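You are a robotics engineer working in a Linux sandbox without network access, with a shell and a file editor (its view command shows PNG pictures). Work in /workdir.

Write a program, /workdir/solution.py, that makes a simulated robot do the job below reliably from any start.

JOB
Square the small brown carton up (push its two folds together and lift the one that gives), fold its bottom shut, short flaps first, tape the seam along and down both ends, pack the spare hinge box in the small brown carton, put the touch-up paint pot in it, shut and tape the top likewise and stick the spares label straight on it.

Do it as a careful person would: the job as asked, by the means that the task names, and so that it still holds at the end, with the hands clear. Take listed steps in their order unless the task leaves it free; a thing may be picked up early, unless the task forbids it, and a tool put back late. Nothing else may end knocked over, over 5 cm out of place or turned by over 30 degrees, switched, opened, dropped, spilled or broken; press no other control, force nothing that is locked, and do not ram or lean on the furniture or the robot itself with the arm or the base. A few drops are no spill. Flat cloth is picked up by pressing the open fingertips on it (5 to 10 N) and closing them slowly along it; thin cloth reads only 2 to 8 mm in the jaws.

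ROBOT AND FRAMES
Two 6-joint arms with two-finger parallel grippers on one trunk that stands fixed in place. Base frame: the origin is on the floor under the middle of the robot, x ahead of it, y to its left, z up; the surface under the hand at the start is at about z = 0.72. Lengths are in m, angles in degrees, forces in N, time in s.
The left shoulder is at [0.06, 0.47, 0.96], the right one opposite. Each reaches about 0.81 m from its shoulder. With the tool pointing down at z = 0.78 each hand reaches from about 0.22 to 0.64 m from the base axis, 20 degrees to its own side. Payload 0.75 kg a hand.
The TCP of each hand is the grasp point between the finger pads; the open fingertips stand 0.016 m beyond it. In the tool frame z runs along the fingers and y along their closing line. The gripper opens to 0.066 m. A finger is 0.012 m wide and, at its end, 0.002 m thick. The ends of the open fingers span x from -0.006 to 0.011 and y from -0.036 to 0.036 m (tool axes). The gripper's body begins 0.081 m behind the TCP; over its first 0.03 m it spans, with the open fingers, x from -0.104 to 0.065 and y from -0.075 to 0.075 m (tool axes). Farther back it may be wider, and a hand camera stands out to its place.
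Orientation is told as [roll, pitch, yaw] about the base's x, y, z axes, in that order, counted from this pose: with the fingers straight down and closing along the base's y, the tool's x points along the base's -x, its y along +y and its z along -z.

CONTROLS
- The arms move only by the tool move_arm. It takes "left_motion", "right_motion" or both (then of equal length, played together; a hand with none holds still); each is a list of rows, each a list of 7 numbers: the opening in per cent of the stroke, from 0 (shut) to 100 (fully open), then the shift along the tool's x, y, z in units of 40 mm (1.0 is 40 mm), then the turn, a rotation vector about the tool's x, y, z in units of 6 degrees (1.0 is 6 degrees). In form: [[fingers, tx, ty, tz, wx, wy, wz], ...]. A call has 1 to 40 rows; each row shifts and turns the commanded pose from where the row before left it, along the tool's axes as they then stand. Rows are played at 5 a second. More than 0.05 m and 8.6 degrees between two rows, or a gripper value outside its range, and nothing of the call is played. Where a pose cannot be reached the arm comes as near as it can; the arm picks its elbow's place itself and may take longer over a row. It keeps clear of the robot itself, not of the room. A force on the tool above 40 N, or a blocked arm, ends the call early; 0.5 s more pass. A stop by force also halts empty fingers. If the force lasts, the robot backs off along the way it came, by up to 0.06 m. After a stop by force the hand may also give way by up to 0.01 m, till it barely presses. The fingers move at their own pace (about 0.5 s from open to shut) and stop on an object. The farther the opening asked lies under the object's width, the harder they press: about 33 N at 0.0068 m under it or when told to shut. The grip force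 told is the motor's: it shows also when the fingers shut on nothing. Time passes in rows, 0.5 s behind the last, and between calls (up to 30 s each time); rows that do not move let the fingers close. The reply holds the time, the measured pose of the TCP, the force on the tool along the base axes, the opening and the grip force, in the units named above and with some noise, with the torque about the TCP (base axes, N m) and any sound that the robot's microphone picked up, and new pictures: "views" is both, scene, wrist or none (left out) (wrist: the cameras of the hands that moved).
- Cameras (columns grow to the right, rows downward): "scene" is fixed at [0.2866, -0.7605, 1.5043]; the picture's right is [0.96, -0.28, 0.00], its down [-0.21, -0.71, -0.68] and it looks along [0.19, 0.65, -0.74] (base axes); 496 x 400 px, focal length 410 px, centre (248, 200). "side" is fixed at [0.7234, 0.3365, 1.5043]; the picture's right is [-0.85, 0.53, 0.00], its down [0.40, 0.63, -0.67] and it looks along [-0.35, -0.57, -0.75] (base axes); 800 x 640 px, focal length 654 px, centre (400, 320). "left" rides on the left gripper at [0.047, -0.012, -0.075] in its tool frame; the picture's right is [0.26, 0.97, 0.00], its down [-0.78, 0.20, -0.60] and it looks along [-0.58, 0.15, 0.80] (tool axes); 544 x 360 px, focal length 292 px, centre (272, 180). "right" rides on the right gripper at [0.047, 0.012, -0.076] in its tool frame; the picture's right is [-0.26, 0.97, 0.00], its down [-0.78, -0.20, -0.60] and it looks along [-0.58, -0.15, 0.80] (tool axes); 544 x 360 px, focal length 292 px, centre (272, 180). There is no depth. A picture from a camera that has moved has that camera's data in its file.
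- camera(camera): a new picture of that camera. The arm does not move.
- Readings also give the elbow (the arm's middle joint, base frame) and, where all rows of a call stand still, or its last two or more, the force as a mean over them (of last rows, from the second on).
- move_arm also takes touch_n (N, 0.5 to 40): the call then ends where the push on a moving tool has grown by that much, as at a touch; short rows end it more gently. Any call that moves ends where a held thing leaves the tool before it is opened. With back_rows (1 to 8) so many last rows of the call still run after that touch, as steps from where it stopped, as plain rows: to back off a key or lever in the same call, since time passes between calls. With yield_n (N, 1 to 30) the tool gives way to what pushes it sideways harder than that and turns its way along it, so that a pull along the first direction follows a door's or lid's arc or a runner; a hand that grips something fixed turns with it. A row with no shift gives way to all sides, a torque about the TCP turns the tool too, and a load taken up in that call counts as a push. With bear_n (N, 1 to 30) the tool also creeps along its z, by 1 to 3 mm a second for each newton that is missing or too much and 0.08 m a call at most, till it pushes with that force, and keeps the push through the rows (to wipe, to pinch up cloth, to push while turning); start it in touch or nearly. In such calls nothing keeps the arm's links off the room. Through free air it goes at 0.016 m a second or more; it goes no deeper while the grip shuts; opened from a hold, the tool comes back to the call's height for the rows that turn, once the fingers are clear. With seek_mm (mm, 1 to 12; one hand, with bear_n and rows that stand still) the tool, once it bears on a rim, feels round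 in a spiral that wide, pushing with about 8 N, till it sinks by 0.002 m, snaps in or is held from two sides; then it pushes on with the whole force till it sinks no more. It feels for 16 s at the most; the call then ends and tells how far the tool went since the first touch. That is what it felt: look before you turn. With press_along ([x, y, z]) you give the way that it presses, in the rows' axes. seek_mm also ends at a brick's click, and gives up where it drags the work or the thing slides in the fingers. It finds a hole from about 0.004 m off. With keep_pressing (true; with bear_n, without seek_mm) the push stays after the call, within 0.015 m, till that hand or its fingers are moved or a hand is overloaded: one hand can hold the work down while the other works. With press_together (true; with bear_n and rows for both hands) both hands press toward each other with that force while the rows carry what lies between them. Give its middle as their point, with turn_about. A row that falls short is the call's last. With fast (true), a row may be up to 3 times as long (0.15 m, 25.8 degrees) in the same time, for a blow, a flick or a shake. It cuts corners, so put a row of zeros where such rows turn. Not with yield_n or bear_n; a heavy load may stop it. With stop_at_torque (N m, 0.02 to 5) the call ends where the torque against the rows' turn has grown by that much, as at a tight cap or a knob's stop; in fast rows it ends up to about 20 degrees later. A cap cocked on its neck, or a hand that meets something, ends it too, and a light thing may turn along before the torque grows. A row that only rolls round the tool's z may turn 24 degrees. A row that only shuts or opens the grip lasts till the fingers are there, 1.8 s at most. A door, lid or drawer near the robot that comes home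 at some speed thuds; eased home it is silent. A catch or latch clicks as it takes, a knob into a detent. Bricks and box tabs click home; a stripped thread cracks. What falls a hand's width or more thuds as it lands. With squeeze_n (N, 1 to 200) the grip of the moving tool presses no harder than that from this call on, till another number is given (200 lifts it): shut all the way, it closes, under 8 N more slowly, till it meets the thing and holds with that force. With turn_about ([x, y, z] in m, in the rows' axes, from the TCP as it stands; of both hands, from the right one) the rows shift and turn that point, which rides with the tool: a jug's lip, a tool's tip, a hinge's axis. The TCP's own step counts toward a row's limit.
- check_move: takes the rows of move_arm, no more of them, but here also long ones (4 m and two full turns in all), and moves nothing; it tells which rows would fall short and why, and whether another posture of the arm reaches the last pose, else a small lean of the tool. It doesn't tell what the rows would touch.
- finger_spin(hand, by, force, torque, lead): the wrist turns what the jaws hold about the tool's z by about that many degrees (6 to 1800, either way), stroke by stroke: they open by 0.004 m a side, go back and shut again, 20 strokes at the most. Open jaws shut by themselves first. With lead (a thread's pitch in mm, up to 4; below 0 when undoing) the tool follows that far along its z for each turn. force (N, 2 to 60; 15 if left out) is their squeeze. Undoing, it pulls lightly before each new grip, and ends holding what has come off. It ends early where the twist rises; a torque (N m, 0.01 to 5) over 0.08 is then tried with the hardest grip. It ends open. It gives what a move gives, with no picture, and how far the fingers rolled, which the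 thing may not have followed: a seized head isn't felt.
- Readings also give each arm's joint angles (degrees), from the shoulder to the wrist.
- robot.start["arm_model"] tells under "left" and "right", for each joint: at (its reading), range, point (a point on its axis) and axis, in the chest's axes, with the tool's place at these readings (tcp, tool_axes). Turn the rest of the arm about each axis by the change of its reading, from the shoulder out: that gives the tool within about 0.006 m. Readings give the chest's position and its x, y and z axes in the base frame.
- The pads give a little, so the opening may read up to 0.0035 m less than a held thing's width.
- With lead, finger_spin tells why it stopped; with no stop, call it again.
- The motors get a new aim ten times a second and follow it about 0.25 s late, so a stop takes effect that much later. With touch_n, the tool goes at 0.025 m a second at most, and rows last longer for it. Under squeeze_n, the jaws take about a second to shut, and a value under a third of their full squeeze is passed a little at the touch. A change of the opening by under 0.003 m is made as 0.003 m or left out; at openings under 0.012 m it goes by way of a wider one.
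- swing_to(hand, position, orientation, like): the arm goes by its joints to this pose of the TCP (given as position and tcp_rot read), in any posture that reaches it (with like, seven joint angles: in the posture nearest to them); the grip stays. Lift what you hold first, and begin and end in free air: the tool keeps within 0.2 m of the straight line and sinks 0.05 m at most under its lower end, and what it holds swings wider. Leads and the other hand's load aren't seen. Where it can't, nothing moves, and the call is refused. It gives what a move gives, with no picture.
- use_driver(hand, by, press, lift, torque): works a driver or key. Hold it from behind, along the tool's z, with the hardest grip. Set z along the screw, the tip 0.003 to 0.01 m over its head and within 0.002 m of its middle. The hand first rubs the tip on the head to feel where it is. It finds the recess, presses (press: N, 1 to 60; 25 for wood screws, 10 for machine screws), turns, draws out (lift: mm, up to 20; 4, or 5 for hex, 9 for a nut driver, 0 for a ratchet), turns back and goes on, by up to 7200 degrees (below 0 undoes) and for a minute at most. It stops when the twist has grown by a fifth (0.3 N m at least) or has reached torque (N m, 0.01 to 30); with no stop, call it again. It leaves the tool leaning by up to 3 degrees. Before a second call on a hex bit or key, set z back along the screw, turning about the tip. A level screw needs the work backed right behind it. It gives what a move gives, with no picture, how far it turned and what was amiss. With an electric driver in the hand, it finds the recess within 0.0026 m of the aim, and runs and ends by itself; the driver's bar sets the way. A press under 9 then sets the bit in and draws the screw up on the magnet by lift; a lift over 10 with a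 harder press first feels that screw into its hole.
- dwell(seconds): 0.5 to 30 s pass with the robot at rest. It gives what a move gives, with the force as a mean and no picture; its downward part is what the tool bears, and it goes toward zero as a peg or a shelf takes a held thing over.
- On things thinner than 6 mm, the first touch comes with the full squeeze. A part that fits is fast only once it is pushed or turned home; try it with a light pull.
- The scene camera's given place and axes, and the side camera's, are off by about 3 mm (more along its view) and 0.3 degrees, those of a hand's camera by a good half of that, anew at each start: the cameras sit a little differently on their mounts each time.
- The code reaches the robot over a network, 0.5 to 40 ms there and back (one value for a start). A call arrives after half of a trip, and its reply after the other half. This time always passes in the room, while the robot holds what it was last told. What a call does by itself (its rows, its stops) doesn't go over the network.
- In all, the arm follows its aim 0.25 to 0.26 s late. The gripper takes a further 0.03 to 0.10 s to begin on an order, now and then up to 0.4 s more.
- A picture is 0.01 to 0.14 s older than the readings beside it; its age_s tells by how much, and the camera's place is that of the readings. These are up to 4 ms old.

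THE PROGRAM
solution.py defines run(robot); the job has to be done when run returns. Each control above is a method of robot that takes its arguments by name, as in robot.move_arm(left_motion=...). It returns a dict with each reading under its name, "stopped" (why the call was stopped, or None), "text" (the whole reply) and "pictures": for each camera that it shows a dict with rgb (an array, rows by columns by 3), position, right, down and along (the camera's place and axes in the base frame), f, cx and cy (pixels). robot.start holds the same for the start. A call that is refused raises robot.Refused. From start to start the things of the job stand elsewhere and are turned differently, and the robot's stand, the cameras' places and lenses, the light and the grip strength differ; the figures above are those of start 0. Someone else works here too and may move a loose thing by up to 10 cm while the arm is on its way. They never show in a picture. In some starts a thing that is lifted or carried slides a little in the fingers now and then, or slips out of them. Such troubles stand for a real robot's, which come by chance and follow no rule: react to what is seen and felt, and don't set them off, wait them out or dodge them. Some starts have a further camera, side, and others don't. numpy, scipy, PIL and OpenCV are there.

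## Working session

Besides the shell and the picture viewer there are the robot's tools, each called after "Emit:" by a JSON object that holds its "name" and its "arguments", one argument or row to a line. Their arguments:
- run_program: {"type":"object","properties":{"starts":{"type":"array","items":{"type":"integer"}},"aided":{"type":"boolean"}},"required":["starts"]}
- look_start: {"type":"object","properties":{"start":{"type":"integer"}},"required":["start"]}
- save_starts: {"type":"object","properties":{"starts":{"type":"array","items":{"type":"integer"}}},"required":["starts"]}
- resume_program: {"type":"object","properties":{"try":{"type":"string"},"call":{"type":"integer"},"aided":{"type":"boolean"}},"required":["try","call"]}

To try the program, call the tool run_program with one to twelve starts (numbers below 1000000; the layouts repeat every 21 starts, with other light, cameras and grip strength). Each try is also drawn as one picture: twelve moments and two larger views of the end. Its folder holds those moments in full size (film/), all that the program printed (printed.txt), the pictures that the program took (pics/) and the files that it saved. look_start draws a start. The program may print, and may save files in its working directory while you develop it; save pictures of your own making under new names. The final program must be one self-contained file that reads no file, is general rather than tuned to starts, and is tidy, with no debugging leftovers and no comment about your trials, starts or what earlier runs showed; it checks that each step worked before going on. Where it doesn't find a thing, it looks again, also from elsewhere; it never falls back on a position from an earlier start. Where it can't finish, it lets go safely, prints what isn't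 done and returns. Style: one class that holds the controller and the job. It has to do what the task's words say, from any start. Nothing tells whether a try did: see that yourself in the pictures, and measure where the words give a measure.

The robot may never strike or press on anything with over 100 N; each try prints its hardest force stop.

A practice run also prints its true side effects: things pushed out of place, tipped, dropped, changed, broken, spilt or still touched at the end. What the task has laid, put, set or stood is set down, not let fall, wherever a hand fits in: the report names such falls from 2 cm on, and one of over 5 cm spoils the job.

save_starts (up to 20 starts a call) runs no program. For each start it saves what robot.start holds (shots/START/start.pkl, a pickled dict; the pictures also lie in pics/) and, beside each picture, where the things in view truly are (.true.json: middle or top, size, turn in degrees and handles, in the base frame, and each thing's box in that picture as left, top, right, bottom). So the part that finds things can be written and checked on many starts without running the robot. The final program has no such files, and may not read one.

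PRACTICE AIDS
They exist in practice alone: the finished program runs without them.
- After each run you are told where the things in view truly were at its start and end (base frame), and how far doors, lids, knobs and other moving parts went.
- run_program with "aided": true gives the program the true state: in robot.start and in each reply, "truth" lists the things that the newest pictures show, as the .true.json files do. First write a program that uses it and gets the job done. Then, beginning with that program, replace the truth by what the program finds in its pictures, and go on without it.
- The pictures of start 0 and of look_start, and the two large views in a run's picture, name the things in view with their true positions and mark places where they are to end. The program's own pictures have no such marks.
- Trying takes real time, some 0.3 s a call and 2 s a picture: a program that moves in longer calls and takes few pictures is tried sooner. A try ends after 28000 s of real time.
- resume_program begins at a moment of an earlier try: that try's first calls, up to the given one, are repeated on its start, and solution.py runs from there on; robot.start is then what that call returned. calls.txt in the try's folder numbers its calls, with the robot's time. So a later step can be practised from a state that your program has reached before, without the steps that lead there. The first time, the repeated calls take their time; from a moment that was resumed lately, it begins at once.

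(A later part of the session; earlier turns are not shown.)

```bash
cd /workdir && cat src/m_ctl.py dev/dev.py
```

```text
# ------------------------------------------------------------ the controller

# Spread of the unknowns: camera mount (mm, degrees), then the arm's errors as links() takes them.
ARM_SPREAD = vec(*[1.7] * 3, *[0.17] * 3, 1.2, 0.6, 0.8, 3, 2, 3, 3, 3, 2, 0.25, 0.25, 1.5, 1.5, 1.5)
ERROR_SPREAD = {'left': ARM_SPREAD, 'right': ARM_SPREAD, 'scene': vec(3, 3, 6, 0.3, 0.3, 0.3)}
# The joints come to rest this far from their aim: always the same way (sag), and against their motion.
SAG = {'left': vec(0, 0.45, 0.15, 0, 0.1, 0), 'right': vec(0, 0.45, 0.15, 0, 0.1, 0)}
STIFFNESS = vec(1.3, 3.2, 3.2, 1.0, 1.0, 0.19)
FRICTION = vec(0.03, 0.65, 0.5, 0.35, 0.22, 0.18)
SURVEY = {
    'left': [(63, 16, 94, -14, 58, 2), (64, 10, 81, -21, 83, -8), (22, 40, 45, 23, 110, -53),
             (29, -16, 104, 4, 72, -68), (-4, 1, 122, 79, 85, 6), (-2, 22, 83, 75, 94, 41),
             (53, 2, 106, 4, 30, 128), (52, 12, 98, 0, 72, 40)],
    'right': [(43, -15, 108, -2, 70, 91), (31, -16, 138, 48, 33, 27), (-25, 27, 75, 72, 105, 56),
              (-49, -15, 124, 61, 102, 10), (31, 47, 40, -5, 109, -29), (54, -3, 114, -55, 94, -40),
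              (-17, -33, 121, 2, 68, -97), (0, -8, 112, 0, 78, -5)],
}
PARK = vec(15, -25, 100, 0, 90, 0)
OPEN, SHUT = 100.0, 0.0


class Job:
    """Controller and job. Poses are true poses (p, R) in the base frame; the arms' errors are calibrated out."""

    def __init__(self, robot):
        self.robot = robot
        self.reply = robot.start
        self.error = {name: np.zeros(len(spread)) for name, spread in ERROR_SPREAD.items()}
        self.grip = {hand: OPEN for hand in HANDS}
        self.command, self.goal, self.trim, self.way, self.press = {}, {}, {}, {}, {}
        self.load = {hand: (0.0, np.zeros(3)) for hand in HANDS}
        self.carried = {hand: np.zeros((0, 4)) for hand in HANDS}
        self.point = {hand: Z * TIP for hand in HANDS}
        self.blocks = {}
        for hand in HANDS:
            self.start_from_reading(hand)

    # ----- readings

    def call(self, control, **arguments):
        reply = getattr(self.robot, control)(**arguments)
        if 'left_position' in reply:
            self.reply = reply
        return reply

    def joints(self, hand):
        return np.delete(np.array(self.reply[hand + '_joint angles'], float), 2)

    def read_pose(self, hand):
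        turn = Rotation.from_euler('xyz', self.reply[hand + '_tcp_rot'], degrees=True).as_matrix()
        return np.array(self.reply[hand + '_position'], float), turn @ DOWN

    def pose(self, hand):
        """Where the tool truly is."""
        return corrected(hand, self.joints(hand), self.error[hand][6:], *self.read_pose(hand))

    def aim(self, hand):
        """Where the tool was last sent."""
        return fk(hand, self.goal[hand], self.error[hand][6:])

    def opening(self, hand):
        return self.reply[hand + '_opening']

    def force(self, hand):
        return np.array(self.reply[hand + '_wrist_force'], float)

    def start_from_reading(self, hand):
        self.command[hand] = self.read_pose(hand)
        self.goal[hand] = self.joints(hand)
        self.trim[hand] = np.zeros(6)
        self.way[hand] = np.zeros(6)
        self.press[hand] = np.zeros(3)

    # ----- motion

    def solve(self, hand, pose, near=None):
        q = ik(hand, pose[0], pose[1], self.goal[hand] if near is None else near, self.error[hand][6:])
        if q is None or joint_margin(q) < 1:
            raise RuntimeError(f'the {hand} hand cannot reach {np.round(pose[0], 3)} {q if q is None else q.round()}')
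        return q

    def room(self, hand, q, poses):
        """How freely, in degrees, the joints go from q through these poses; below 0 where they cannot."""
        at, room = fk(hand, q, self.error[hand][6:]), joint_margin(q)
        for pose in poses:
            for between in self.line(at, pose, self.steps(at, pose, 1.0)):
                new = ik(hand, *between, q, self.error[hand][6:])
                if new is None:
                    return -99
                room, q = min(room, joint_margin(new), 60 - np.abs(new - q).max()), new
            at = pose
        return room

    def posture(self, hand, poses):
        """Joint readings for the first pose, in a wrist posture that lasts through the others."""
        choices = [ik(hand, *poses[0], q, self.error[hand][6:]) for q in ik_all(hand, *poses[0])]
        choices = [(self.room(hand, q, poses[1:]), q) for q in choices if q is not None]
        if not choices or max(room for room, q in choices) < 1:
            raise RuntimeError(f'the {hand} hand cannot reach {np.round(poses[0][0], 3)} {[(round(r), q.round()) for r, q in choices]}')
        return max(choices, key=lambda c: min(c[0], 15) - np.abs(c[1] - self.goal[hand]).max() / 30)[1]

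    @staticmethod
    def line(a, b, n):
        turn = log_rot(a[1].T @ b[1])
        return [(a[0] + (b[0] - a[0]) * k / n, a[1] @ rotvec(turn * k / n)) for k in range(1, n + 1)]

    @staticmethod
    def steps(a, b, speed):
        """How many rows the way from pose a to pose b takes; at speed 1 a row is 30 mm or 6.5 degrees."""
        return max(1, int(np.ceil(max(norm(b[0] - a[0]) / 0.03, angle_between(a[1], b[1]) / 6.5) / speed - 1e-3)))

    def by_joints(self, hand, q_from, q_to, speed=1.0):
        poses = [fk(hand, q_from + (q_to - q_from) * k / 8) for k in range(9)]
        pace = max(max(norm(b[0] - a[0]) / 0.03, angle_between(a[1], b[1]) / 6.5) for a, b in zip(poses, poses[1:]))
        n = max(1, int(np.ceil(max(pace * 8, np.abs(q_to - q_from).max() / 10) / speed)))
        return [q_from + (q_to - q_from) * k / n for k in range(1, n + 1)]

    def by_lines(self, ways, speed=1.0):
        """Joint rows along straight lines through the poses of ways {hand: poses}, the hands in step."""
        rows = {hand: [] for hand in ways}
        at = {hand: self.aim(hand) for hand in ways}
        for leg in range(max(len(poses) for poses in ways.values())):
            to = {hand: poses[min(leg, len(poses) - 1)] for hand, poses in ways.items()}
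            n = max(self.steps(at[hand], to[hand], speed) for hand in ways)
            for hand in ways:
                for pose in self.line(at[hand], to[hand], n):
                    last = rows[hand][-1] if rows[hand] else self.goal[hand]
                    q = self.solve(hand, pose, last)
                    if np.abs(q - last).max() > 75:
                        raise RuntimeError(f'the {hand} wrist would flip over at {np.round(pose[0], 3)}')
                    rows[hand].append(q)
            at = to
        return rows

    def lead(self, hand, q, press):
        """How far the soft joints must be aimed ahead to bear their load and to press (N, tool axes)."""
        weight, centre = self.load[hand]
        torques = np.zeros(6)
        if weight:
            torques += joint_torques(hand, q, Z * weight, centre)
        if press.any():
            torques += joint_torques(hand, q, fk(hand, q)[1] @ press, self.point[hand])
        return torques / STIFFNESS - SAG[hand] + self.trim[hand]

    def play(self, rows, grip=None, press=None, rest=0, gradually=False, **options):
        """Plays joint rows {hand: [q]}, aiming ahead of sag and friction. Tells whether they all ran.

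        press {hand: force in the tool's axes} is reached over the first rows and lasts till it is changed.
        grip {hand: per cent} is asked for at once, or gradually over the rows.
        """
        before, grip_before = dict(self.press), dict(self.grip)
        self.grip.update(grip or {})
        self.press.update(press or {})
        count = max(len(qs) for qs in rows.values()) + rest
        motions, states = {}, {}
        for hand, qs in rows.items():
            (p0, R0), q0, way = self.command[hand], self.goal[hand], self.way[hand]
            motions[hand], states[hand] = [], []
            for k, q in enumerate(list(qs) + [qs[-1] if len(qs) else q0] * (count - len(qs))):
                way = np.clip(way + (q - q0) / 0.3, -1, 1)
                force = before[hand] + (self.press[hand] - before[hand]) * min(1, (k + 1) / min(count, 4))
                p, R = fk(hand, q + self.lead(hand, q, force) + FRICTION * way) if len(qs) else (p0, R0)
                shift, turn = R0.T @ (p - p0), np.degrees(log_rot(R0.T @ R))
                shift, turn = shift * min(1, 0.049 / (norm(shift) + 1e-9)), turn * min(1, 8.5 / (norm(turn) + 1e-9))
                fingers = np.interp(k + 1, [0, len(qs) if gradually else 1], [grip_before[hand], self.grip[hand]])
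                motions[hand].append([float(fingers), *(shift / 0.04).tolist(), *(turn / 6).tolist()])
                p0, R0, q0 = p0 + R0 @ shift, R0 @ rotvec(np.radians(turn)), q
                states[hand].append(((p0, R0), q0, way))
        for first in range(0, count, 40):
            last = min(first + 40, count) - 1
            for hand in rows:
                self.command[hand], self.goal[hand], self.way[hand] = states[hand][last]
            reply = self.call('move_arm', **{hand + '_motion': motions[hand][first:last + 1] for hand in rows},
                              **options)
            if reply['stopped'] or 'out of reach' in reply['text']:
                for hand in HANDS if reply['stopped'] else rows:
                    self.start_from_reading(hand)
                return False
        return True

    def move(self, speed=1.0, left=None, right=None, **options):
        """Moves one hand or both along straight lines; each is given a pose or a list of poses."""
        ways = {hand: way if isinstance(way, list) else [way]
                for hand, way in zip(HANDS, (left, right)) if way is not None}
        return self.play(self.by_lines(ways, speed), **options)

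    def shift(self, hand, step, speed=1.0, **options):
        p, R = self.aim(hand)
        return self.move(speed, **{hand: (p + step, R)}, **options)

    def swing(self, left=None, right=None, speed=1.0, **options):
        """Moves one hand or both by their joints, in free air: to joint readings, to a pose,
        or to the first of a list of poses that are to follow."""
        rows = {}
        for hand, to in zip(HANDS, (left, right)):
            if to is not None:
                self.trim[hand] = np.zeros(6)
                q = to if isinstance(to, np.ndarray) else self.posture(hand, to if isinstance(to, list) else [to])
                rows[hand] = self.by_joints(hand, self.goal[hand], q, speed)
        return self.play(rows, **options)

    def balls(self, hand, q):
        return arm_balls(hand, q, self.error[hand][6:], np.vstack([hand_balls(0.066), self.carried[hand]]))

    def clearance(self, hand, q, other=None):
        """The least gap between this arm at joint readings q and the room, the things and the other arm."""
        other_hand = HANDS[hand == 'left']
        balls = self.balls(hand, q)
        return min(gap_to_blocks(balls, FIXTURES + list(self.blocks.values())),
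                   gap_between(balls, self.balls(other_hand, self.goal[other_hand] if other is None else other)))

    def route(self, hand, q_to):
        """Joint readings by way of which the arm gets to q_to with room to spare; or None."""
        q_from = self.goal[hand]
        ends = [(q, self.clearance(hand, q)) for q in (q_from, q_to)]

        def free(a, b):
            n = int(np.abs(b - a).max() / 4) + 2
            for k in sorted(range(1, n), key=lambda k: k % 4):
                q = a + (b - a) * k / n
                need = min([0.03] + [gap - 0.004 + 0.001 * np.abs(q - end).max() for end, gap in ends])
                if self.clearance(hand, q) < need:
                    return False
            return True

        def raised(q, by):
            return np.clip(q + vec(-0.4 * by * np.sign(q[0]), -by, 0, 0, 0, 0), JOINT_LOW + 2, JOINT_HIGH - 2)

        ways = [[]] + [[raised((q_from + q_to) / 2, by)] for by in (10, 20, 35)]
        ways += [[raised(q_from, by), raised(q_to, by)] for by in (10, 20, 35, 50)]
        ways += [[vec(*PARK[:3], *q_from[3:]), vec(*PARK[:3], *q_to[3:])],
                 [raised(q_from, 20), vec(*PARK[:3], *q_from[3:]), vec(*PARK[:3], *q_to[3:]), raised(q_to, 20)]]
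        random = np.random.default_rng(0)
        ways += [[raised(q + random.normal(size=6) * vec(12, 8, 15, 25, 25, 25), 20) for q in (q_from, q_to)]
                 for _ in range(150)]
        for way in ways:
            stops = [q_from]
            for q in way + [q_to]:
                a = stops[-1]
                if a[4] * q[4] < 0:  # the wrist passes its straight posture with the other joints at rest
                    middle = a + (q - a) * a[4] / (a[4] - q[4])
                    stops += [middle + vec(0, 0, 0, 0, bend * np.sign(a[4]), 0) for bend in (14, -18)]
                stops.append(q)
            if all(free(a, b) for a, b in zip(stops, stops[1:])):
                return stops
        return None

    def travel(self, left=None, right=None, speed=1.2, **options):
        """Like swing, but round whatever is in the way; one arm after the other."""
        targets = {hand: to if isinstance(to, np.ndarray) else self.posture(hand, to if isinstance(to, list) else [to])
                   for hand, to in zip(HANDS, (left, right)) if to is not None}
        grip = options.pop('grip', {})
        for hand in sorted(targets, key=lambda hand: -self.clearance(hand, targets[hand])):
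            stops = self.route(hand, targets[hand])
            if stops is None:
                raise RuntimeError(f'the {hand} arm finds no free way')
            self.trim[hand] = np.zeros(6)
            rows = []
            for a, b in zip(stops, stops[1:]):
                rows += list(np.linspace(a, b, 5)[1:]) if a[4] * b[4] < 0 else self.by_joints(hand, a, b, speed)
            if not self.play({hand: rows}, grip={hand: grip.get(hand, self.grip[hand])}, **options):
                raise RuntimeError(f'the {hand} arm was stopped on its way')

    def settle(self, *hands, within=0.0015):
        """Makes up for what the soft joints lag behind their goal. For use in free air."""
        for _ in range(3):
            off = [hand for hand in hands if norm(self.pose(hand)[0] - self.aim(hand)[0]) > within
                   or angle_between(self.pose(hand)[1], self.aim(hand)[1]) > 1.0]
            if not off:
                break
            for hand in off:
                lag = np.clip(self.goal[hand] - self.joints(hand), -2, 2)
                lag[np.abs(lag) < 0.08] = 0
                self.trim[hand] = np.clip(self.trim[hand] + 0.9 * lag, -2, 2)
                self.way[hand] = np.clip(self.way[hand] + lag / 0.3, -1, 1)
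            self.play({hand: [self.goal[hand]] for hand in off}, rest=1)

    def fingers(self, left=None, right=None, **options):
        grip = {hand: value for hand, value in zip(HANDS, (left, right)) if value is not None}
        self.play({hand: [] for hand in grip}, grip=grip, rest=3, **options)

    # ----- cameras

    def placed(self, view):
        view['p'], view['R'] = camera_pose(view, self.error[view['name']])
        return view

    def look(self, name):
        picture = self.call('camera', camera=name)['pictures'][name]
        return self.placed(make_view(name, picture, self.joints(name) if name in HANDS else None))

    def survey(self):
        """Pictures of the table from many postures of both arms."""
        views = []
        for k, (left, right) in enumerate(zip(SURVEY['left'], SURVEY['right'])):
            self.swing(vec(*left), vec(*right), speed=1.2, rest=2)
            views += [self.look(hand) for hand in HANDS]
            if k == 3:
                views.append(self.look('scene'))
        return views

    def calibrate(self, views, extra=None):
        """Finds the errors of the arms and cameras that make the pictures agree with each other.

        extra() may give further residuals, in units of their spread, that depend on the views' poses.
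        """
        names = list(ERROR_SPREAD)
        spread = np.concatenate([ERROR_SPREAD[name] for name in names])
        cuts = np.cumsum([len(ERROR_SPREAD[name]) for name in names])[:-1]
        pairs = [(a, b, *match(a, b, 6 if extra else 50)) for a, b in itertools.combinations(views, 2)]
        pairs = [pair for pair in pairs if len(pair[2]) >= 6]

        def residuals(x):
            self.error = dict(zip(names, np.split(x, cuts)))
            for view in views:
                self.placed(view)
            misses = [epipolar_error(a, b, rays(a, pa), rays(b, pb)) for a, b, pa, pb in pairs]
            return np.concatenate(misses + [extra() if extra else []])

        x = np.concatenate([self.error[name] for name in names])
        for scale in (1, 1) if extra else (20, 10, 5, 2.5, 1.5, 1, 1):
            r = residuals(x)
            jacobian = np.array([(residuals(x + e * 1e-3) - r) / 1e-3 for e in np.eye(len(x))]).T
            step = np.zeros(len(x))
            for _ in range(8):
                weight = 1 / (1 + ((r + jacobian @ step) / scale) ** 2) ** 2 / max(scale, 1.5) ** 2
                step = -np.linalg.solve(jacobian.T @ (jacobian * weight[:, None]) + np.diag(spread ** -2.0),
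                                        jacobian.T @ (weight * r) + x / spread ** 2)
            x = x + step
        return int(np.sum(np.abs(residuals(x)) < 1.5))


import pickle, base64, traceback, copy
np.set_printoptions(precision=3,suppress=True,linewidth=200)
class Dev(Job):
    def __init__(s,robot):
        s.T={}; s.n=0; s.states={}; s.log=[]
        Job.__init__(s,robot)
        if STATE: s.__dict__.update(pickle.loads(base64.b64decode(STATE)))
        s.truth(robot.start)
    def truth(s,r):
        for t in r.get('truth') or []: s.T[t['name'].replace('small brown carton','C')]=t
    def snap(s): s.states[s.n]=pickle.dumps({k:v for k,v in s.__dict__.items() if k not in('robot','reply','states','views','log')})
    def call(s,control,**kw):
        r=Job.call(s,control,**kw); s.n+=1; s.truth(r)
        if r['stopped']:
            print(f'#{s.n} STOP',r['stopped'][:90])
            if 'touch_n' not in kw and 'held thing' not in r['stopped'] and not s.__dict__.get('tolerant'): s.snap(); raise RuntimeError('stopped')
        for l in r['text'].split('\n'):
            if l.split(':')[0] not in KNOWN and not l.startswith(('left_','right_','stopped')) and 'joints allow' not in l: print(f'#{s.n} TEXT',l[:200])
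        if control=='move_arm' and not r['stopped']: s.log.append({h:(s.command[h],s.joints(h),s.force(h),r[h+'_torque'],s.way[h]) for h in HANDS})
        s.snap(); return r
    def play(s,*a,**k):
        ok=Job.play(s,*a,**k); s.snap()
        if type(s.robot).__name__=='R':
            for h,qs in a[0].items():
                if len(qs) and min(q[2] for q in qs)<66: print('WARN q3',h,round(min(q[2] for q in qs)),[f.name+':'+str(f.lineno) for f in traceback.extract_stack()[3:-2]])
        return ok
    def rep(s,h,tag=''):
        p,R=s.pose(h); pc,Rc=s.aim(h)
        print(f"#{s.n} {tag} {h[0]} p{p} e{((p-pc)*1000).round(0)} F{s.force(h).round()} q{s.joints(h).round(0)} o{s.opening(h)}")
    def state(s,tag=''):
        T=s.T; g=lambda k:(lambda v:'-' if v is None else str(round(v)))(T.get(k,{}).get('now'))
        c=T.get('C',{})
        print(f"#{s.n} {tag} C{c.get('centre')} yaw {c.get('yaw')} tilt {c.get('tilt')} wall {g('C left wall')} botLRFB",*[g(f'C {a} bottom flap') for a in('left','right','front','back')],'top',*[g(f'C {a} top flap') for a in('left','right','front','back')])
    def pic(s,*names):
        for n in names: s.call('camera',camera=n)
    def cal(s):
        s.views=s.survey(); n=s.calibrate(s.views); print('cal',n,*[s.error[h][6:].round(1) for h in HANDS]); s.snap()
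KNOWN={'stops so far','time_s','chest position','chest axes','taken'}
def run(robot):
    c=Dev(robot)
    try: experiment(c)
    except Exception as e: print('ERROR',[f'{f.name}:{f.lineno}' for f in traceback.extract_tb(e.__traceback__)[1:]],repr(e))
    pickle.dump(c.states,open('states.pkl','wb')); pickle.dump(c.log,open('log.pkl','wb'))
```

```bash
cd /workdir && for f in gun car fold lf tape flip pack sf label; do echo "### $f"; cat dev/$f.py; done
```

```text
### gun
ROLLER=vec(.141,-.05,0); GRASP=vec(-.048,-.018,.0); GAM=40
GT=frame([sind(GAM),0,-cosd(GAM)],y=[0,-1,0])
def gunR(travel,beta):
    t=unit(travel); u=-t*cosd(beta)-Z*sind(beta); v=-t*sind(beta)+Z*cosd(beta)
    return np.column_stack([u,v,np.cross(u,v)])
def gun_tool(roller,Rg): return roller+Rg@(GRASP-ROLLER),Rg@GT
def gstate(c,tag=''):
    g=c.T['red tape gun']; ce=vec(*g['centre']); hd=vec(*g['handles'][0])
    p,R=c.pose('right'); Rg=R@GT.T; o=p-Rg@GRASP
    print(f"#{c.n} {tag} gun ce{(Rg.T@(ce-o)*1000).round()} he{(Rg.T@(hd-o-Rg@vec(-.094,-.017,0))*1000).round()} roller{o+Rg@ROLLER} low {g['foot_top_z'][0]} F{c.force('right').round()} T{c.reply['right_torque']}")
def pick_gun(c):
    g=c.T['red tape gun']; o=vec(*g['centre']); Rg=rot(Z,g['yaw'])
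    p=o+Rg@GRASP; R=Rg@GT
    c.travel(right=[(p+vec(0,0,.07),R),(p,R),(p+vec(0,0,.09),R)],grip={"right":80}); c.move(.6,right=(p,R)); c.settle('right'); c.rep('right')
    c.fingers(right=SHUT); gstate(c)
    c.shift("right",Z*.09,.6); c.rep('right'); gstate(c)
def gun_true(c,h='right'):
    """gun pose in tool frame from truth"""
    if type(c.robot).__name__=='R': c.ginh=(-GT.T@GRASP,GT.T); return
    g=c.T['red tape gun']; ce=vec(*g['centre']); hd=vec(*g['handles'][0])
    p,R=c.pose(h); v=-R[:,1]
    u=unit(ce-hd-v*.017); v=unit(v-u*(u@v)); Rg=np.column_stack([u,v,np.cross(u,v)])
    c.ginh=(R.T@(ce-p),R.T@Rg); return ce,Rg
def gtool(c,roller,Rg):
    o,G=c.ginh; R=Rg@G.T
    return roller-Rg@ROLLER-R@o,R
def groller(c,h='right'):
    p,R=c.pose(h); o,G=c.ginh
    return p+R@(o+G@ROLLER)
def lookat(hand,eye,target,up=Z):
    """tool pose that puts the hand camera at eye looking at target"""
    cp,cR=CAMERA_MOUNT[hand]
    Rc=frame(target-eye,y=-up); R=Rc@cR.T
    return eye-R@cp,R
def spy(c,hand,eye,target,low=.80):
    """joints that put the hand camera at eye looking at target, any roll, wrist high"""
    best=None
    for a in range(0,360,15):
        z=unit(target-eye); up=rot(z,a)@(Z if abs(z[2])<.95 else X)
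        p,R=lookat(hand,eye,target,up)
        try: q=c.posture(hand,[(p,R)])
        except RuntimeError: continue
        pts=[p+R@vec(*v) for v in((0,.036,.016),(0,-.036,.016),(-.104,0,-.081),(.065,0,-.081),(0,.075,-.081),(0,-.075,-.081),(0,0,-.2))]
        if min(v[2] for v in pts)<low: continue
        s=-R[2,2]+min(joint_margin(q),20)/40
        if best is None or s>best[0]: best=s,q
    if best is None: raise RuntimeError('no spy pose')
    return best[1]
### car
def cframe(c):
    C=c.T['C']; o=vec(*C['centre']); o[2]=.72
    Rc=rot(Z,C['yaw']+90); return o,Rc
def tip(p,R,y=0,x=0): return p-R@vec(x,y,TIP),R
def square(c,last=92):
    o,Rc=cframe(c); P=lambda x,y,z:o+Rc@vec(x,y,z)
    RL=lambda t:Rc@frame([0,-sind(t),-cosd(t)],x=[0,-1,0])
    RR=lambda t:Rc@frame([0,sind(t),-cosd(t)],x=[-1,0,0])   # y axis = +y/up: outer finger is -y
    L=lambda y,z,t:tip(P(0,y,z),RL(t),x=.006)
    Rt=lambda y,z,t:tip(P(0,y,z),RR(t),y=-.034)
    c.swing(left=L(.15,.12,8),right=Rt(-.31,.12,30),grip={'left':SHUT,'right':OPEN})
    c.move(left=L(.14,.015,8),right=Rt(-.305,.015,30)); c.settle('left','right')
    c.move(.3,left=L(.135,.002,8),right=Rt(-.30,.002,30)); c.rep('left'); c.rep('right')
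    c.move(.2,left=L(.121,.002,8),right=Rt(-.278,.002,30)); c.rep('left'); c.rep('right'); c.state()
    def both(a):
        r=np.interp(a,[0,30,60,90],[.158,.15,.135,.125]); s=np.interp(a,[50,90],[0,.07]); tl=np.interp(a,[50,90],[8,22]); tr=np.interp(a,[20,90],[30,45])
        return L(.121-s*cosd(a)+.002*(s>0),.002+s*sind(a),tl),Rt(-.12-r*cosd(a)-.002*sind(a),.002+r*sind(a),tr)
    for a0,a1 in((0,15),(15,30),(30,60),(60,last)):
        w=[both(a) for a in np.linspace(a0,a1,5)[1:]]
        c.move(.5,left=[x[0] for x in w],right=[x[1] for x in w]); c.rep('left'); c.rep('right'); c.state(a1)
    c.pic('side')
def brief(c,tag):
    T=c.T; C=T['C']; e=lambda h:((c.pose(h)[0]-c.aim(h)[0])*1000).round()
    print(f"#{c.n} {tag} C{C['centre']} yaw{C['yaw']} tilt{C['tilt']} wall {T['C left wall']['now']} L{e('left')}{c.force('left').round()} R{e('right')}{c.force('right').round()}")
def cpose(c):
    """true middle of the tube and axes: ex (toward left wall), ey (front->back), ez (bottom->top)"""
    g=lambda k:vec(*c.T['C '+k]['centre'])
    l,r=g('left wall'),g('right wall'); m=(l+r)/2
    ex=unit(l-r); ez=-vec(*c.T['C back wall']['axis']); ez=unit(ez-ex*(ez@ex)); ey=unit(g('back wall')-m); ey=unit(ey-ex*(ey@ex)-ez*(ey@ez))
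    return m,ex,ey,ez
def pinch_poses(m,a,hw,l,lam,xs=(1,1)):
    out={}
    for h,s,f in zip(HANDS,(1,-1),xs):
        R=frame(-s*a*cosd(lam)+l*sind(lam),x=l*f); out[h]=tip(m+s*a*hw,R,x=.005*f)
    return out
def carried(P,m,m2,Rot): return {h:(m2+Rot@(p-m),Rot@R) for h,(p,R) in P.items()}
def hold(c,P,a,F): c.move(left=P['left'],right=P['right'],press={h:P[h][1].T@(-s*a*F) for h,s in zip(HANDS,(1,-1))},rest=3)
def rel(c,tag):
    m,ex,ey,ez=cpose(c); out=[]; nx=np.cross(ey,ez)
    for h,n in zip(HANDS,('left','right')):
        p,R=c.pose(h); w=vec(*c.T[f'C {n} wall']['centre']); t=p+R[:,2]*TIP-w
        out.append((np.array([t@nx,t@ey,t@ez,R[:,1]@nx*.066])*1000).round())
    print(f'#{c.n}',tag,*out,'wall',c.T['C left wall']['now'],'tilt',c.T['C']['tilt'],*[((c.pose(h)[0]-c.aim(h)[0])*1000).round() for h in HANDS],*[c.force(h).round() for h in HANDS])
def standing(c):
    g=lambda k:vec(*c.T['C '+k]['centre'])
    l,r=g('left wall'),g('right wall'); m=(l+r)/2; a=unit((r-l)*vec(1,1,0))
    return m,a
### fold
def flap_pose(o,out,half,rim,ang,r,tau):
    """fingers spread along the hinge, on the outer face of the flap whose outward direction is out; camera outward"""
    R=frame(-Z*cosd(tau)-out*sind(tau),x=out)
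    p=o+Z*(rim+r*cosd(ang))+out*(half-r*sind(ang))+(out*cosd(ang)+Z*sind(ang))*.0035
    return tip(p,R,x=-.005*np.clip((90-ang-tau)/10,-1,1))
### lf
def up(P,d): return {h:(p+Z*d,R) for h,(p,R) in P.items()}
def backed(P,d): return {h:(p-R[:,2]*d,R) for h,(p,R) in P.items()}
def errs(c): print('    ',*[((c.pose(h)[0]-c.aim(h)[0])*1000).round() for h in HANDS],*[c.force(h).round() for h in HANDS])
def stand(c):
    if type(c.robot).__name__=='R' and 'planned' in c.__dict__: return c.planned
    m,a=standing(c); a=a if a[0]-a[1]>0 else -a
    return vec(m[0],m[1],.72),a,np.cross(Z,a)
def yaw_long(c,end,psi,rim=.187):
    o,a,b=stand(c)
    G={'left':(o+b*.0865-a*.02+Z*(rim+.067),frame(-Z*cosd(35)+a*sind(35),x=-a)),'right':(o-b*.0865+a*.0+Z*(rim+.067),frame(-Z*cosd(15)-a*sind(15),x=-a))}
    turn=psi-heading(a)
    W=[carried(G,o,o+(end-o)*f+Z*.008,rot(Z,turn*f)) for f in np.linspace(0,1,7)]+[carried(G,o,end,rot(Z,turn))]
    U=backed(G,.07)
    c.swing(**{h:[U[h],G[h]]+[w[h] for w in W] for h in HANDS},grip={'left':OPEN,'right':OPEN})
    c.move(.6,**G); c.settle(*HANDS); c.fingers(SHUT,SHUT); c.state('grip')
    c.move(.5,**{h:[w[h] for w in W] for h in HANDS}); c.state('turned')
    c.planned=(end,rot(Z,psi)@X,rot(Z,psi)@Y)
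def long_flaps(c,rim=.187):
    o,a,b=stand(c); print(o,a)
    def Lg(ang):
        out={}; r=np.interp(ang,[0,90],[.068,.055]); tau=42
        for h,s,along in(('left',1,-.01),('right',-1,-.01)):
            out[h]=flap_pose(o+a*along,b*s,.085,rim,ang,r,tau)
        return out
    c.swing(**{h:[up(Lg(-20),.04)[h],Lg(-20)[h],Lg(90)[h]] for h in HANDS},grip={'left':40,'right':40})
    c.move(.6,**Lg(-20)); c.settle(*HANDS)
    c.move(.5,**{h:[Lg(t)[h] for t in(0,15,30,45,60,75,90,96)] for h in HANDS}); c.state('folded'); errs(c)
    return Lg
def hold_pose(o,a,b,rim,along=-.07,tilt=40,turn=45):
    w=rot(Z,-turn)@-a
    return tip(o+a*along+Z*(rim+.002),frame(-Z*cosd(tilt)-w*sind(tilt),x=w),x=.005)
def long_flaps2(c,rim=.187):
    o,a,b=stand(c); print(o,a)
    def Lg(s,ang): return flap_pose(o-a*.01*0+a*.02,b*s,.085,rim,ang,np.interp(ang,[0,90],[.066,.05]),42)
    R=Lg(1,0)[1]; back=tip(o+a*.02+b*.089+Z*(rim-.018),R,x=-.005)
    off=lambda P,d:(P[0]+d,P[1])
    c.blocks['carton']=block(o+Z*.137,(.245,.175,.275),heading(a)); c.travel(left=[off(back,b*.04+Z*.04),back,Lg(1,90)],right=[off(Lg(-1,-20),Z*.02-b*.02),Lg(-1,-20),Lg(-1,90)],grip={'left':OPEN,'right':OPEN})
    c.move(.7,left=[off(back,b*.02),back],right=Lg(-1,-20))
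    P=Lg(-1,90)
    c.move(.6,right=[Lg(-1,t) for t in(0,20,40,60,75,90)]); c.move(right=P,press={'right':P[1].T@(-Z*6)},rest=2); c.state('right folded'); errs(c)
    c.move(.6,left=[off(back,b*.015),Lg(1,-15)]+[Lg(1,t) for t in(0,20,40,60,75,90,97)]); c.state('left folded'); errs(c)
    return Lg
def long_flaps3(c,rim=.187):
    o,a,b=stand(c); print(o,a)
    def Lg(s,ang): return flap_pose(o+a*.03,b*s,.085,rim,ang,np.interp(ang,[0,90],[.066,.05]),42)
    off=lambda P,d:(P[0]+d,P[1])
    c.blocks['carton']=block(o+Z*.137,(.245,.175,.275),heading(a))
    def fold(h,s):
        c.fingers(**{h:OPEN}); c.move(.7,**{h:backed({h:c.aim(h)},.06)[h]})
        c.travel(**{h:[off(Lg(s,-20),Z*.02+b*s*.02),Lg(s,-20),Lg(s,90)]})
        P=Lg(s,90); c.move(.6,**{h:[Lg(s,t) for t in(-20,0,20,40,60,75,90)]}); c.move(**{h:P},press={h:P[1].T@(-Z*5)},rest=2); c.state(h+' folded'); errs(c)
    fold('right',-1); fold('left',1)
    return Lg
def leaning(w,tilt): return frame(-Z*cosd(tilt)-w*sind(tilt),x=w)
def long_flaps4(c,rim=.187):
    o,a,b=stand(c)
    def Lg(s,ang):
        R=leaning(rot(Z,35)@b if s>0 else -b,42); r=np.interp(ang,[0,90],[.066,.052])
        p=o+a*(-.02 if s>0 else .03)+Z*(rim+r*cosd(ang))+b*s*(.085-r*sind(ang))+(b*s*cosd(ang)+Z*sind(ang))*.0035
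        return tip(p,R,x=-.005*np.clip((48-ang)/10,-1,1))
    off=lambda P,d:(P[0]+d,P[1])
    c.blocks['carton']=block(o+Z*(rim+.087)/2,(.245,.175,rim+.087),heading(a))
    def fold(h,s):
        c.fingers(**{h:OPEN}); c.move(.7,**{h:backed({h:c.aim(h)},.06)[h]})
        c.travel(**{h:[off(Lg(s,-20),Z*.02+b*s*.02),Lg(s,-20),Lg(s,90)]},grip={h:SHUT if s>0 else OPEN})
        P=Lg(s,90); c.move(.6,**{h:[Lg(s,t) for t in(-20,0,20,40,60,75,90)]}); c.move(**{h:P},press={h:P[1].T@(-Z*6)},rest=2); c.state(h+' folded'); errs(c)
    fold('right',-1); fold('left',1)
    c.move(.7,left=[Lg(1,70),Lg(1,40),off(Lg(1,30),Z*.04+Y*.02)],press={'left':np.zeros(3)})
    o,a,b=stand(c); H=hold_pose(o,a,b,rim)
    c.move(.8,left=(H[0]+Z*.08+b*.02,H[1]),grip={'left':OPEN}); c.move(.5,left=[(H[0]+Z*.04+b*.01,H[1]),H],press={'left':H[1].T@(-Z*5)},rest=2); c.state('held'); errs(c)
    c.move(.6,right=[Lg(-1,70),off(Lg(-1,70),Z*.06-b*.06)],press={'right':np.zeros(3)})
### tape
def gun_setup(c):
    o,G=c.ginh; c.load['right']=(5.4,o+G@vec(.01,0,0)); c.point['right']=o+G@ROLLER
    c.carried['right']=np.array([(*(o+G@vec(*p)),r) for p,r in(((.036,.009,0),.06),((.141,-.05,0),.03),((.1,-.03,0),.03),((-.13,-.018,0),.025),((-.06,-.018,0),.025))])
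def gun_go(c,path,F,speed=.4,tag='',rest=0,**kw):
    """path: [(roller, beta)], F: force on the carton in base axes"""
    W=[gtool(c,p,gunR(c.t,b)) for p,b in path]
    c.move(speed,right=W,press={'right':W[-1][1].T@F},rest=rest,**kw)
    if type(c.robot).__name__=='R': return
    keep=c.ginh; ce,Rg=gun_true(c); c.ginh=keep
    o,a,b=stand(c); loc=lambda p:(vec((p-o)@a,(p-o)@b,p[2]-c.__dict__.get('top',.9085))*1000).round()
    be=np.degrees(np.arctan2(-Rg[2,0],Rg[:,0]@a))
    I=lambda v:' '.join(str(int(x)) for x in v); print(f"#{c.n} {tag}",I(loc(path[-1][0])),'|',I(loc(groller(c))),'|',I(loc(ce+Rg@ROLLER)),'b',round(be),'F',I(c.force('right')),'C',I(o[:2]*1000),round(heading(a)))
def q1fix(c,gain=.8):
    h='right'; c.trim[h][0]=np.clip(c.trim[h][0]+gain*(c.goal[h][0]-c.joints(h)[0]),-3,3)
def tape_pass(c,top):
    o,a,b=stand(c); c.t=-a; r=.013; far=.1235; h='right'
    P=lambda s,z:o*vec(1,1,0)+a*s+Z*(top+z)
    dry=type(c.robot).__name__=='R'
    gun_go(c,[(P(far+r,-.04),104)],0*Z,.3,'near')
    gun_go(c,[(P(far+r,-.04),104)],-a*5.5,.3,'wall',rest=5)
    gun_go(c,[(P(far+r,0),104)],-a*5.5,.3,'up')
    dz=0 if dry else np.clip(top-groller(c)[2],0,.015)
    gun_go(c,[(P(far+r*.8,r*.6+dz),100),(P(far+r*.3,r+dz+.002),96)],-a*2.5,.15,'corner')
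    gun_go(c,[(P(far-.006,r+dz),84)],-a*1,.3,'over')
    gun_go(c,[(P(far-.008,r),80)],-Z*9-a*1,.3,'press',rest=2)
    gun_go(c,[(P(far-.04,r),78)],-Z*11-a*1,.3,'top')
    c.move(.3,left=(c.aim('left')[0]+Z*.025,c.aim('left')[1]),press={'left':np.zeros(3)})
    R=leaning(rot(Z,30)@b,45); H=tip(o+a*.0+b*.062+Z*(top-.72),R,x=.005)
    c.move(.6,left=[(H[0]+Z*.025,H[1])],grip={'left':SHUT}); c.move(.3,left=H); c.move(left=H,press={'left':R.T@(-Z*9)},rest=3)
    for s,be,F in((.04,78,11),(0,78,11),(-.04,75,11),(-.08,60,10),(-.105,45,8)):
        q1fix(c); gun_go(c,[(P(s,r),be)],-Z*F-a*1,.3,'top')
    near_end(c,top)
def near_end(c,top):
    o,a,b=stand(c); c.t=-a; r=.013; far=.1235; h='right'
    P=lambda s,z:o*vec(1,1,0)+a*s+Z*(top+z)
    q1fix(c); gun_go(c,[(P(-far+.004,r),37)],-Z*7-a*1,.2,'edge')
    gun_go(c,[(P(-far-r*.8,r*.5),35),(P(-far-r-.002,-.008),34)],-Z*3-a*1,.15,'beyond')
    c.trim['right'][0]=0
    gun_go(c,[(P(-far-r,-.010),34)],a*5.5-Z*3,.2,'in',rest=4)
    gun_go(c,[(P(-far-r,-.05),34)],a*5.5-Z*2,.2,'down')
    H=c.aim('left')
    for be in(44,52,60):
        gun_go(c,[(P(-far-r,-.05),be)],a*5.5,.4,f'tilt{be}')
    gun_go(c,[(P(-far-.04,-.04),55)],a*0,.4,'away'); gun_go(c,[(P(-far-.06,.08),60)],a*0,.5,'away')
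    c.move(.4,left=[(H[0]+Z*.03,H[1]),(H[0]+Z*.1+b*.06,H[1])],press={'left':np.zeros(3)})
### flip
def put_gun(c,o,yaw):
    Rg=rot(Z,yaw); og,G=c.ginh; R=Rg@G.T; p=o-R@og
    c.travel(right=[(p+Z*.07,R),(p,R)],speed=.8); c.move(.4,right=(p+Z*.012,R)); c.load['right']=(0.,np.zeros(3)); c.move(.2,right=(p,R),rest=2)
    c.fingers(right=80); c.carried['right']=np.zeros((0,4)); c.point['right']=Z*TIP; c.move(.6,right=(p+Z*.07,R)); g=c.T['red tape gun']; print('gun',g['centre'],g['yaw'])
def sides(g,n,roll,lam,gap=0.):
    """n points to the right hand's wall"""
    l=rot(n,roll)@-Z; out={}; k=np.clip(lam/5,-1,1)
    for h,s in zip(HANDS,(-1,1)):
        R=frame(-s*n*cosd(lam)+l*sind(lam),x=-l); out[h]=tip(g+s*n*(.087+gap)-l*.005*k,R,x=.005*k)
    return out
def squeeze(P,n,F): return {h:P[h][1].T@(-s*n*F) for h,s in zip(HANDS,(-1,1))}
def rel2(c,tag):
    if type(c.robot).__name__=='R': return
    m,ex,ey,ez=cpose(c); out=[]
    for h in HANDS:
        p,R=c.pose(h); t=p+R[:,2]*TIP-m
        out.append((np.array([t@ex,t@ey,t@ez])*1000).round())
    print(f'#{c.n}',tag,*out,m.round(3),'tilt',round(c.T['C']['tilt']),*[c.force(h).round() for h in HANDS])
def flip(c,end,F=10,last=-4):
    o,a,b=stand(c); g=o+Z*.128; psi=heading(a); N=lambda p:rot(Z,p)@-Y
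    mid=vec(.36,-.08,.92); low=vec(end[0],end[1],.781)
    keys=[(g+Z*.015,psi,0,LAM)]+[(g+(mid-g)*f+Z*.015*(1-f),psi*(1-f),0,LAM) for f in(.5,1)]
    keys+=[(mid,0,t,LAM*cosd(t)) for t in(30,60,90,120,150,180)]+[(low+Z*.03,last,180,-LAM),(low,last,180,-LAM)]
    W=[sides(g_,N(p),r,l) for g_,p,r,l in keys]; P=sides(g,-b,0,LAM); Q=sides(g,-b,0,LAM,.02)
    c.blocks['carton']=block(o+Z*.095,(.245,.175,.19),psi)
    c.travel(**{h:[up(Q,.08)[h],Q[h],P[h]]+[w[h] for w in W] for h in HANDS},grip={'left':OPEN,'right':OPEN})
    c.move(.7,**Q); c.settle(*HANDS); c.move(.3,**P); c.move(**P,press=squeeze(P,-b,F),rest=4); rel2(c,'held')
    for w,k in zip(W,keys):
        c.move(.5,**w,press=squeeze(w,N(k[1]),F)); rel2(c,str(k[2]))
    c.move(**W[-1],press={h:np.zeros(3) for h in HANDS},rest=3); E=sides(low,N(last),180,-LAM,.025); c.move(.4,**E); c.move(**up(E,.12)); c.state('flipped')
    c.planned=(vec(end[0],end[1],.72),rot(Z,last)@X,rot(Z,last)@Y)
LAM=12
### pack
def flaps(c,tag):
    if type(c.robot).__name__=='R': return
    T=c.T; o,a,b=stand(c); loc=lambda n:(lambda p:(vec((p-o)@a,(p-o)@b,p[2]-.72)*1000).round())(vec(*T[n]['centre']))
    print(f'#{c.n}',tag,(o[:2]*1000).round(),round(heading(a)),[T[f'C {k} top flap']['now'] for k in('left','right','front','back')],loc('spare hinge box'),loc('touch-up paint pot'),((c.pose('right')[0]-c.aim('right')[0])*1000).round())
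def pack(c,name,side,height,tau=28):
    h='right'; t=c.T[name]; p=vec(*t['centre'][:2],.72+height); o,a,b=stand(c)
    P=lambda y,z,t:(o+b*side*y+Z*(z+height),leaning(-b*side,t))
    ys=(.005,.015,.036,.038) if 'box' in name else (.015,.02,.042,.044)
    way=[P(y,z,t) for y,z,t in zip(ys,(.22,.165,.09,.006),(10,17,tau,tau) if side<0 else [tau]*4)]
    c.blocks['carton']=block(o+Z*.095,(.245,.175,.19),heading(a))
    best=None
    for yaw in ([t['yaw'],t['yaw']+180] if 'box' in name else [90,-90]):
        G=leaning(rot(Z,yaw)@X,tau)
        for q in ik_all(h,p+Z*.08,G):
            r=c.room(h,q,[(p,G),(p+Z*.1,G),(vec(.38,-.33,.97),G)]+way)
            if best is None or r>best[0]: best=r,q,G
    r,q,G=best; print(name,round(r),q.round())
    c.travel(right=c.solve(h,(p+Z*.08,G),q),grip={h:OPEN}); c.move(.6,right=(p,G)); c.settle(h); c.fingers(right=SHUT,squeeze_n=15); print(c.opening(h))
    c.move(.8,right=[(p+Z*.1,G),(vec(.38,-.33,.97),G),way[0]]); c.settle(h); flaps(c,'over')
    for w in way[1:]: c.move(.4,right=w); flaps(c,'in')
    c.pic('side'); c.fingers(right=OPEN,squeeze_n=200); flaps(c,'open')
    c.move(.6,right=way[2::-1]); flaps(c,'out')
### sf
def grips(o,a,b,rim):
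    return {'left':(o+b*.0855-a*.02+Z*(rim+.069),frame(-Z*cosd(35)+a*sind(35),x=-a)),'right':(o-b*.0855+a*.04+Z*(rim+.069),frame(-Z*cosd(15)-a*sind(15),x=-a))}
def yaw2(c,end,psi,rim):
    o,a,b=stand(c); G=grips(o,a,b,rim); turn=psi-heading(a)
    W=[carried(G,o,o+(end-o)*f+Z*.008,rot(Z,turn*f)) for f in np.linspace(0,1,7)]+[carried(G,o,end,rot(Z,turn))]
    U=backed(G,.07); c.blocks['carton']=block(o+Z*(rim+.087)/2,(.245,.175,rim+.087),heading(a))
    c.travel(**{h:[U[h],G[h]]+[w[h] for w in W] for h in HANDS},grip={'left':OPEN,'right':OPEN})
    c.move(.6,**G); c.settle(*HANDS); c.fingers(SHUT,SHUT); c.state('grip')
    c.move(.5,**{h:[w[h] for w in W] for h in HANDS}); c.state('turned')
    c.planned=(end,rot(Z,psi)@X,rot(Z,psi)@Y)
def short_flap(c,h,rim):
    o,a,b=stand(c); s=-1 if h=='left' else 1; w=-b*s; R=leaning(w,12)
    S=lambda x,z:tip(o+a*s*x+Z*(rim+z)-w*.010,R)
    arc=[S(.12+.033-.052*sind(t)+.004*cosd(t),.058*cosd(t)+.003*sind(t)) for t in(-25,0,25,50,70,90)]
    high=tip(o+a*s*.175+Z*(rim+.11)+w*.0,leaning(w,28))
    c.blocks['carton']=block(o+Z*(rim+.087)/2,(.245,.175,rim+.087),heading(a))
    c.fingers(**{h:OPEN}); c.move(.7,**{h:backed({h:c.aim(h)},.06)[h]})
    c.travel(**{h:[high,arc[0],S(.101,-.05)]})
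    c.move(.6,**{h:arc}); c.state('arc'); errs(c)
    c.move(.4,**{h:S(.101,-.05)}); c.state('plunged')
    c.move(.08,**{h:S(.117,-.052)},grip={h:20},gradually=True,rest=3); c.state('shut'); print(c.opening(h)); errs(c)
    c.move(.12,**{h:S(.108,-.05)},grip={h:OPEN},gradually=True); c.move(.7,**{h:[S(.108,.03),tip(o+a*s*.12+Z*(rim+.11),leaning(w,28))]}); c.state('out')
    if type(c.robot).__name__!='R' and max(c.T['C left top flap']['now'],c.T['C right top flap']['now'])<85: raise RuntimeError('flap')
def regrip(c,h,rim):
    o,a,b=stand(c); G=grips(o,a,b,rim); U=backed(G,.07)
    c.travel(**{h:[U[h],G[h]]}); c.move(.6,**{h:G[h]}); c.settle(h); c.fingers(**{h:SHUT}); c.state('regrip')
### label
def lstate(c,tag):
    if type(c.robot).__name__=='R': return
    L=c.T['spares label']; F=c.T['label feeder']; p,R=c.pose('left')
    print(f'#{c.n}',tag,'tip',p+R[:,2]*TIP,'L',L['centre'],L['yaw'],L['tilt'],L['foot_top_z'],L['size'],'F',F['centre'],F['yaw'],c.opening('left'))
def pinch(p,v,tilt,f=1): return tip(p,frame(v*cosd(tilt)-Z*sind(tilt),x=np.cross(Z,v)*f))
def take_label(c):
    L=c.T['spares label']; p=vec(*L['centre']); v=rot(Z,L['yaw'])@Y; e=p-v*(.057-.013); h='left'
    c.blocks['feeder']=block(vec(*c.T['label feeder']['centre']),(.12,.14,.08),L['yaw'])
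    best=None
    for f in(1,-1):
        way=[pinch(e-v*.05+Z*.005,v,28,f),pinch(e,v,28,f),pinch(e+Z*.1,v,28,f)]
        try: q=c.posture(h,way)
        except RuntimeError: continue
        r=min(c.room(h,q,way[1:]),20)+100*min(c.clearance(h,q),.05); print(f,r,q.round())
        if best is None or r>best[0]: best=r,q,f
    r,q,f=best; c.lf=f; P=lambda d,z,t=28:pinch(e+v*d+Z*z,v,t,f)
    c.travel(left=q,grip={h:45}); c.settle(h); c.move(.3,left=P(0,0)); c.settle(h); lstate(c,'at'); c.pic('left')
    c.fingers(left=SHUT); lstate(c,'shut'); c.pic('side')
    for d,z in((.002,.02),(.01,.045),(.025,.075),(.035,.1),(.03,.13)):
        c.move(.3,left=P(d,z)); lstate(c,'peel'); c.pic('side')
    c.pic('left')
def lloc(c,tag):
    if type(c.robot).__name__=='R': return
    L=c.T['spares label']; o,a,b=stand(c); loc=lambda p:(vec((p-o)@a,(p-o)@b,p[2]-.8255)*1000).round()
    t=lambda h:loc(c.pose(h)[0]+c.pose(h)[1][:,2]*TIP)
    print(f'#{c.n}',tag,t('left'),t('right'),'L',loc(vec(*L['centre'])),round(L['yaw']+90-heading(a)),L['tilt'],L['foot_top_z'],(o[:2]*1000).round(),round(heading(a)))
def put_label(c):
    o,a,b=stand(c); top=.8255; f=c.lf; e=o*vec(1,1,0)+b*.043+Z*top
    P=lambda s,z,t:pinch(e+a*s+Z*z,a,t,f)
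    arc=[P(.057-.101*cosd(t+13),.101*sind(t+13)+.001,t) for t in(15,)]+[P(.057-.101*cosd(u),.101*sind(u)+.001,t) for u,t in((20,16),(12,20),(6,26),(3.5,29))]
    c.blocks['carton']=block(o+Z*.053,(.245,.175,.106),heading(a))
    c.carried['left']=np.array([(0,0,.06,.045),(0,0,.1,.04)])
    c.travel(left=[(arc[0][0]+Z*.04,arc[0][1])]+arc,speed=.7); c.settle('left'); lloc(c,'over'); c.carried['left']=np.zeros((0,4))
    for w in arc: c.move(.3,left=w); lloc(c,'lay')
    c.pic('side')
    R=leaning(-b,40); Q=lambda s,z:tip(e+a*s+Z*z,R,x=.005)
    c.travel(right=[Q(.035,.05),Q(.035,0),Q(-.05,0)],grip={'right':SHUT}); c.move(.4,right=Q(.035,0)); c.move(right=Q(.035,0),press={'right':R.T@(-Z*6)},rest=2)
    c.move(.3,right=Q(.0,0)); lloc(c,'pressed')
    c.move(.2,left=P(-.044,.010,29),grip={'left':20},rest=2); lloc(c,'opened'); c.pic('side')
    c.move(.2,left=P(-.075,.014,29)); lloc(c,'back'); c.pic('side'); c.move(.5,left=P(-.1,.07,29)); lloc(c,'back')
    c.travel(left=vec(35,0,110,*c.goal['left'][3:]))
    c.move(.3,right=Q(-.055,0)); lloc(c,'wiped'); c.move(.3,right=Q(.055,0)); lloc(c,'wiped')
    c.move(.4,right=Q(.055,.05),press={'right':np.zeros(3)}); c.travel(right=vec(15,-5,110,0,70,0)); lloc(c,'end'); c.pic('side')
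```

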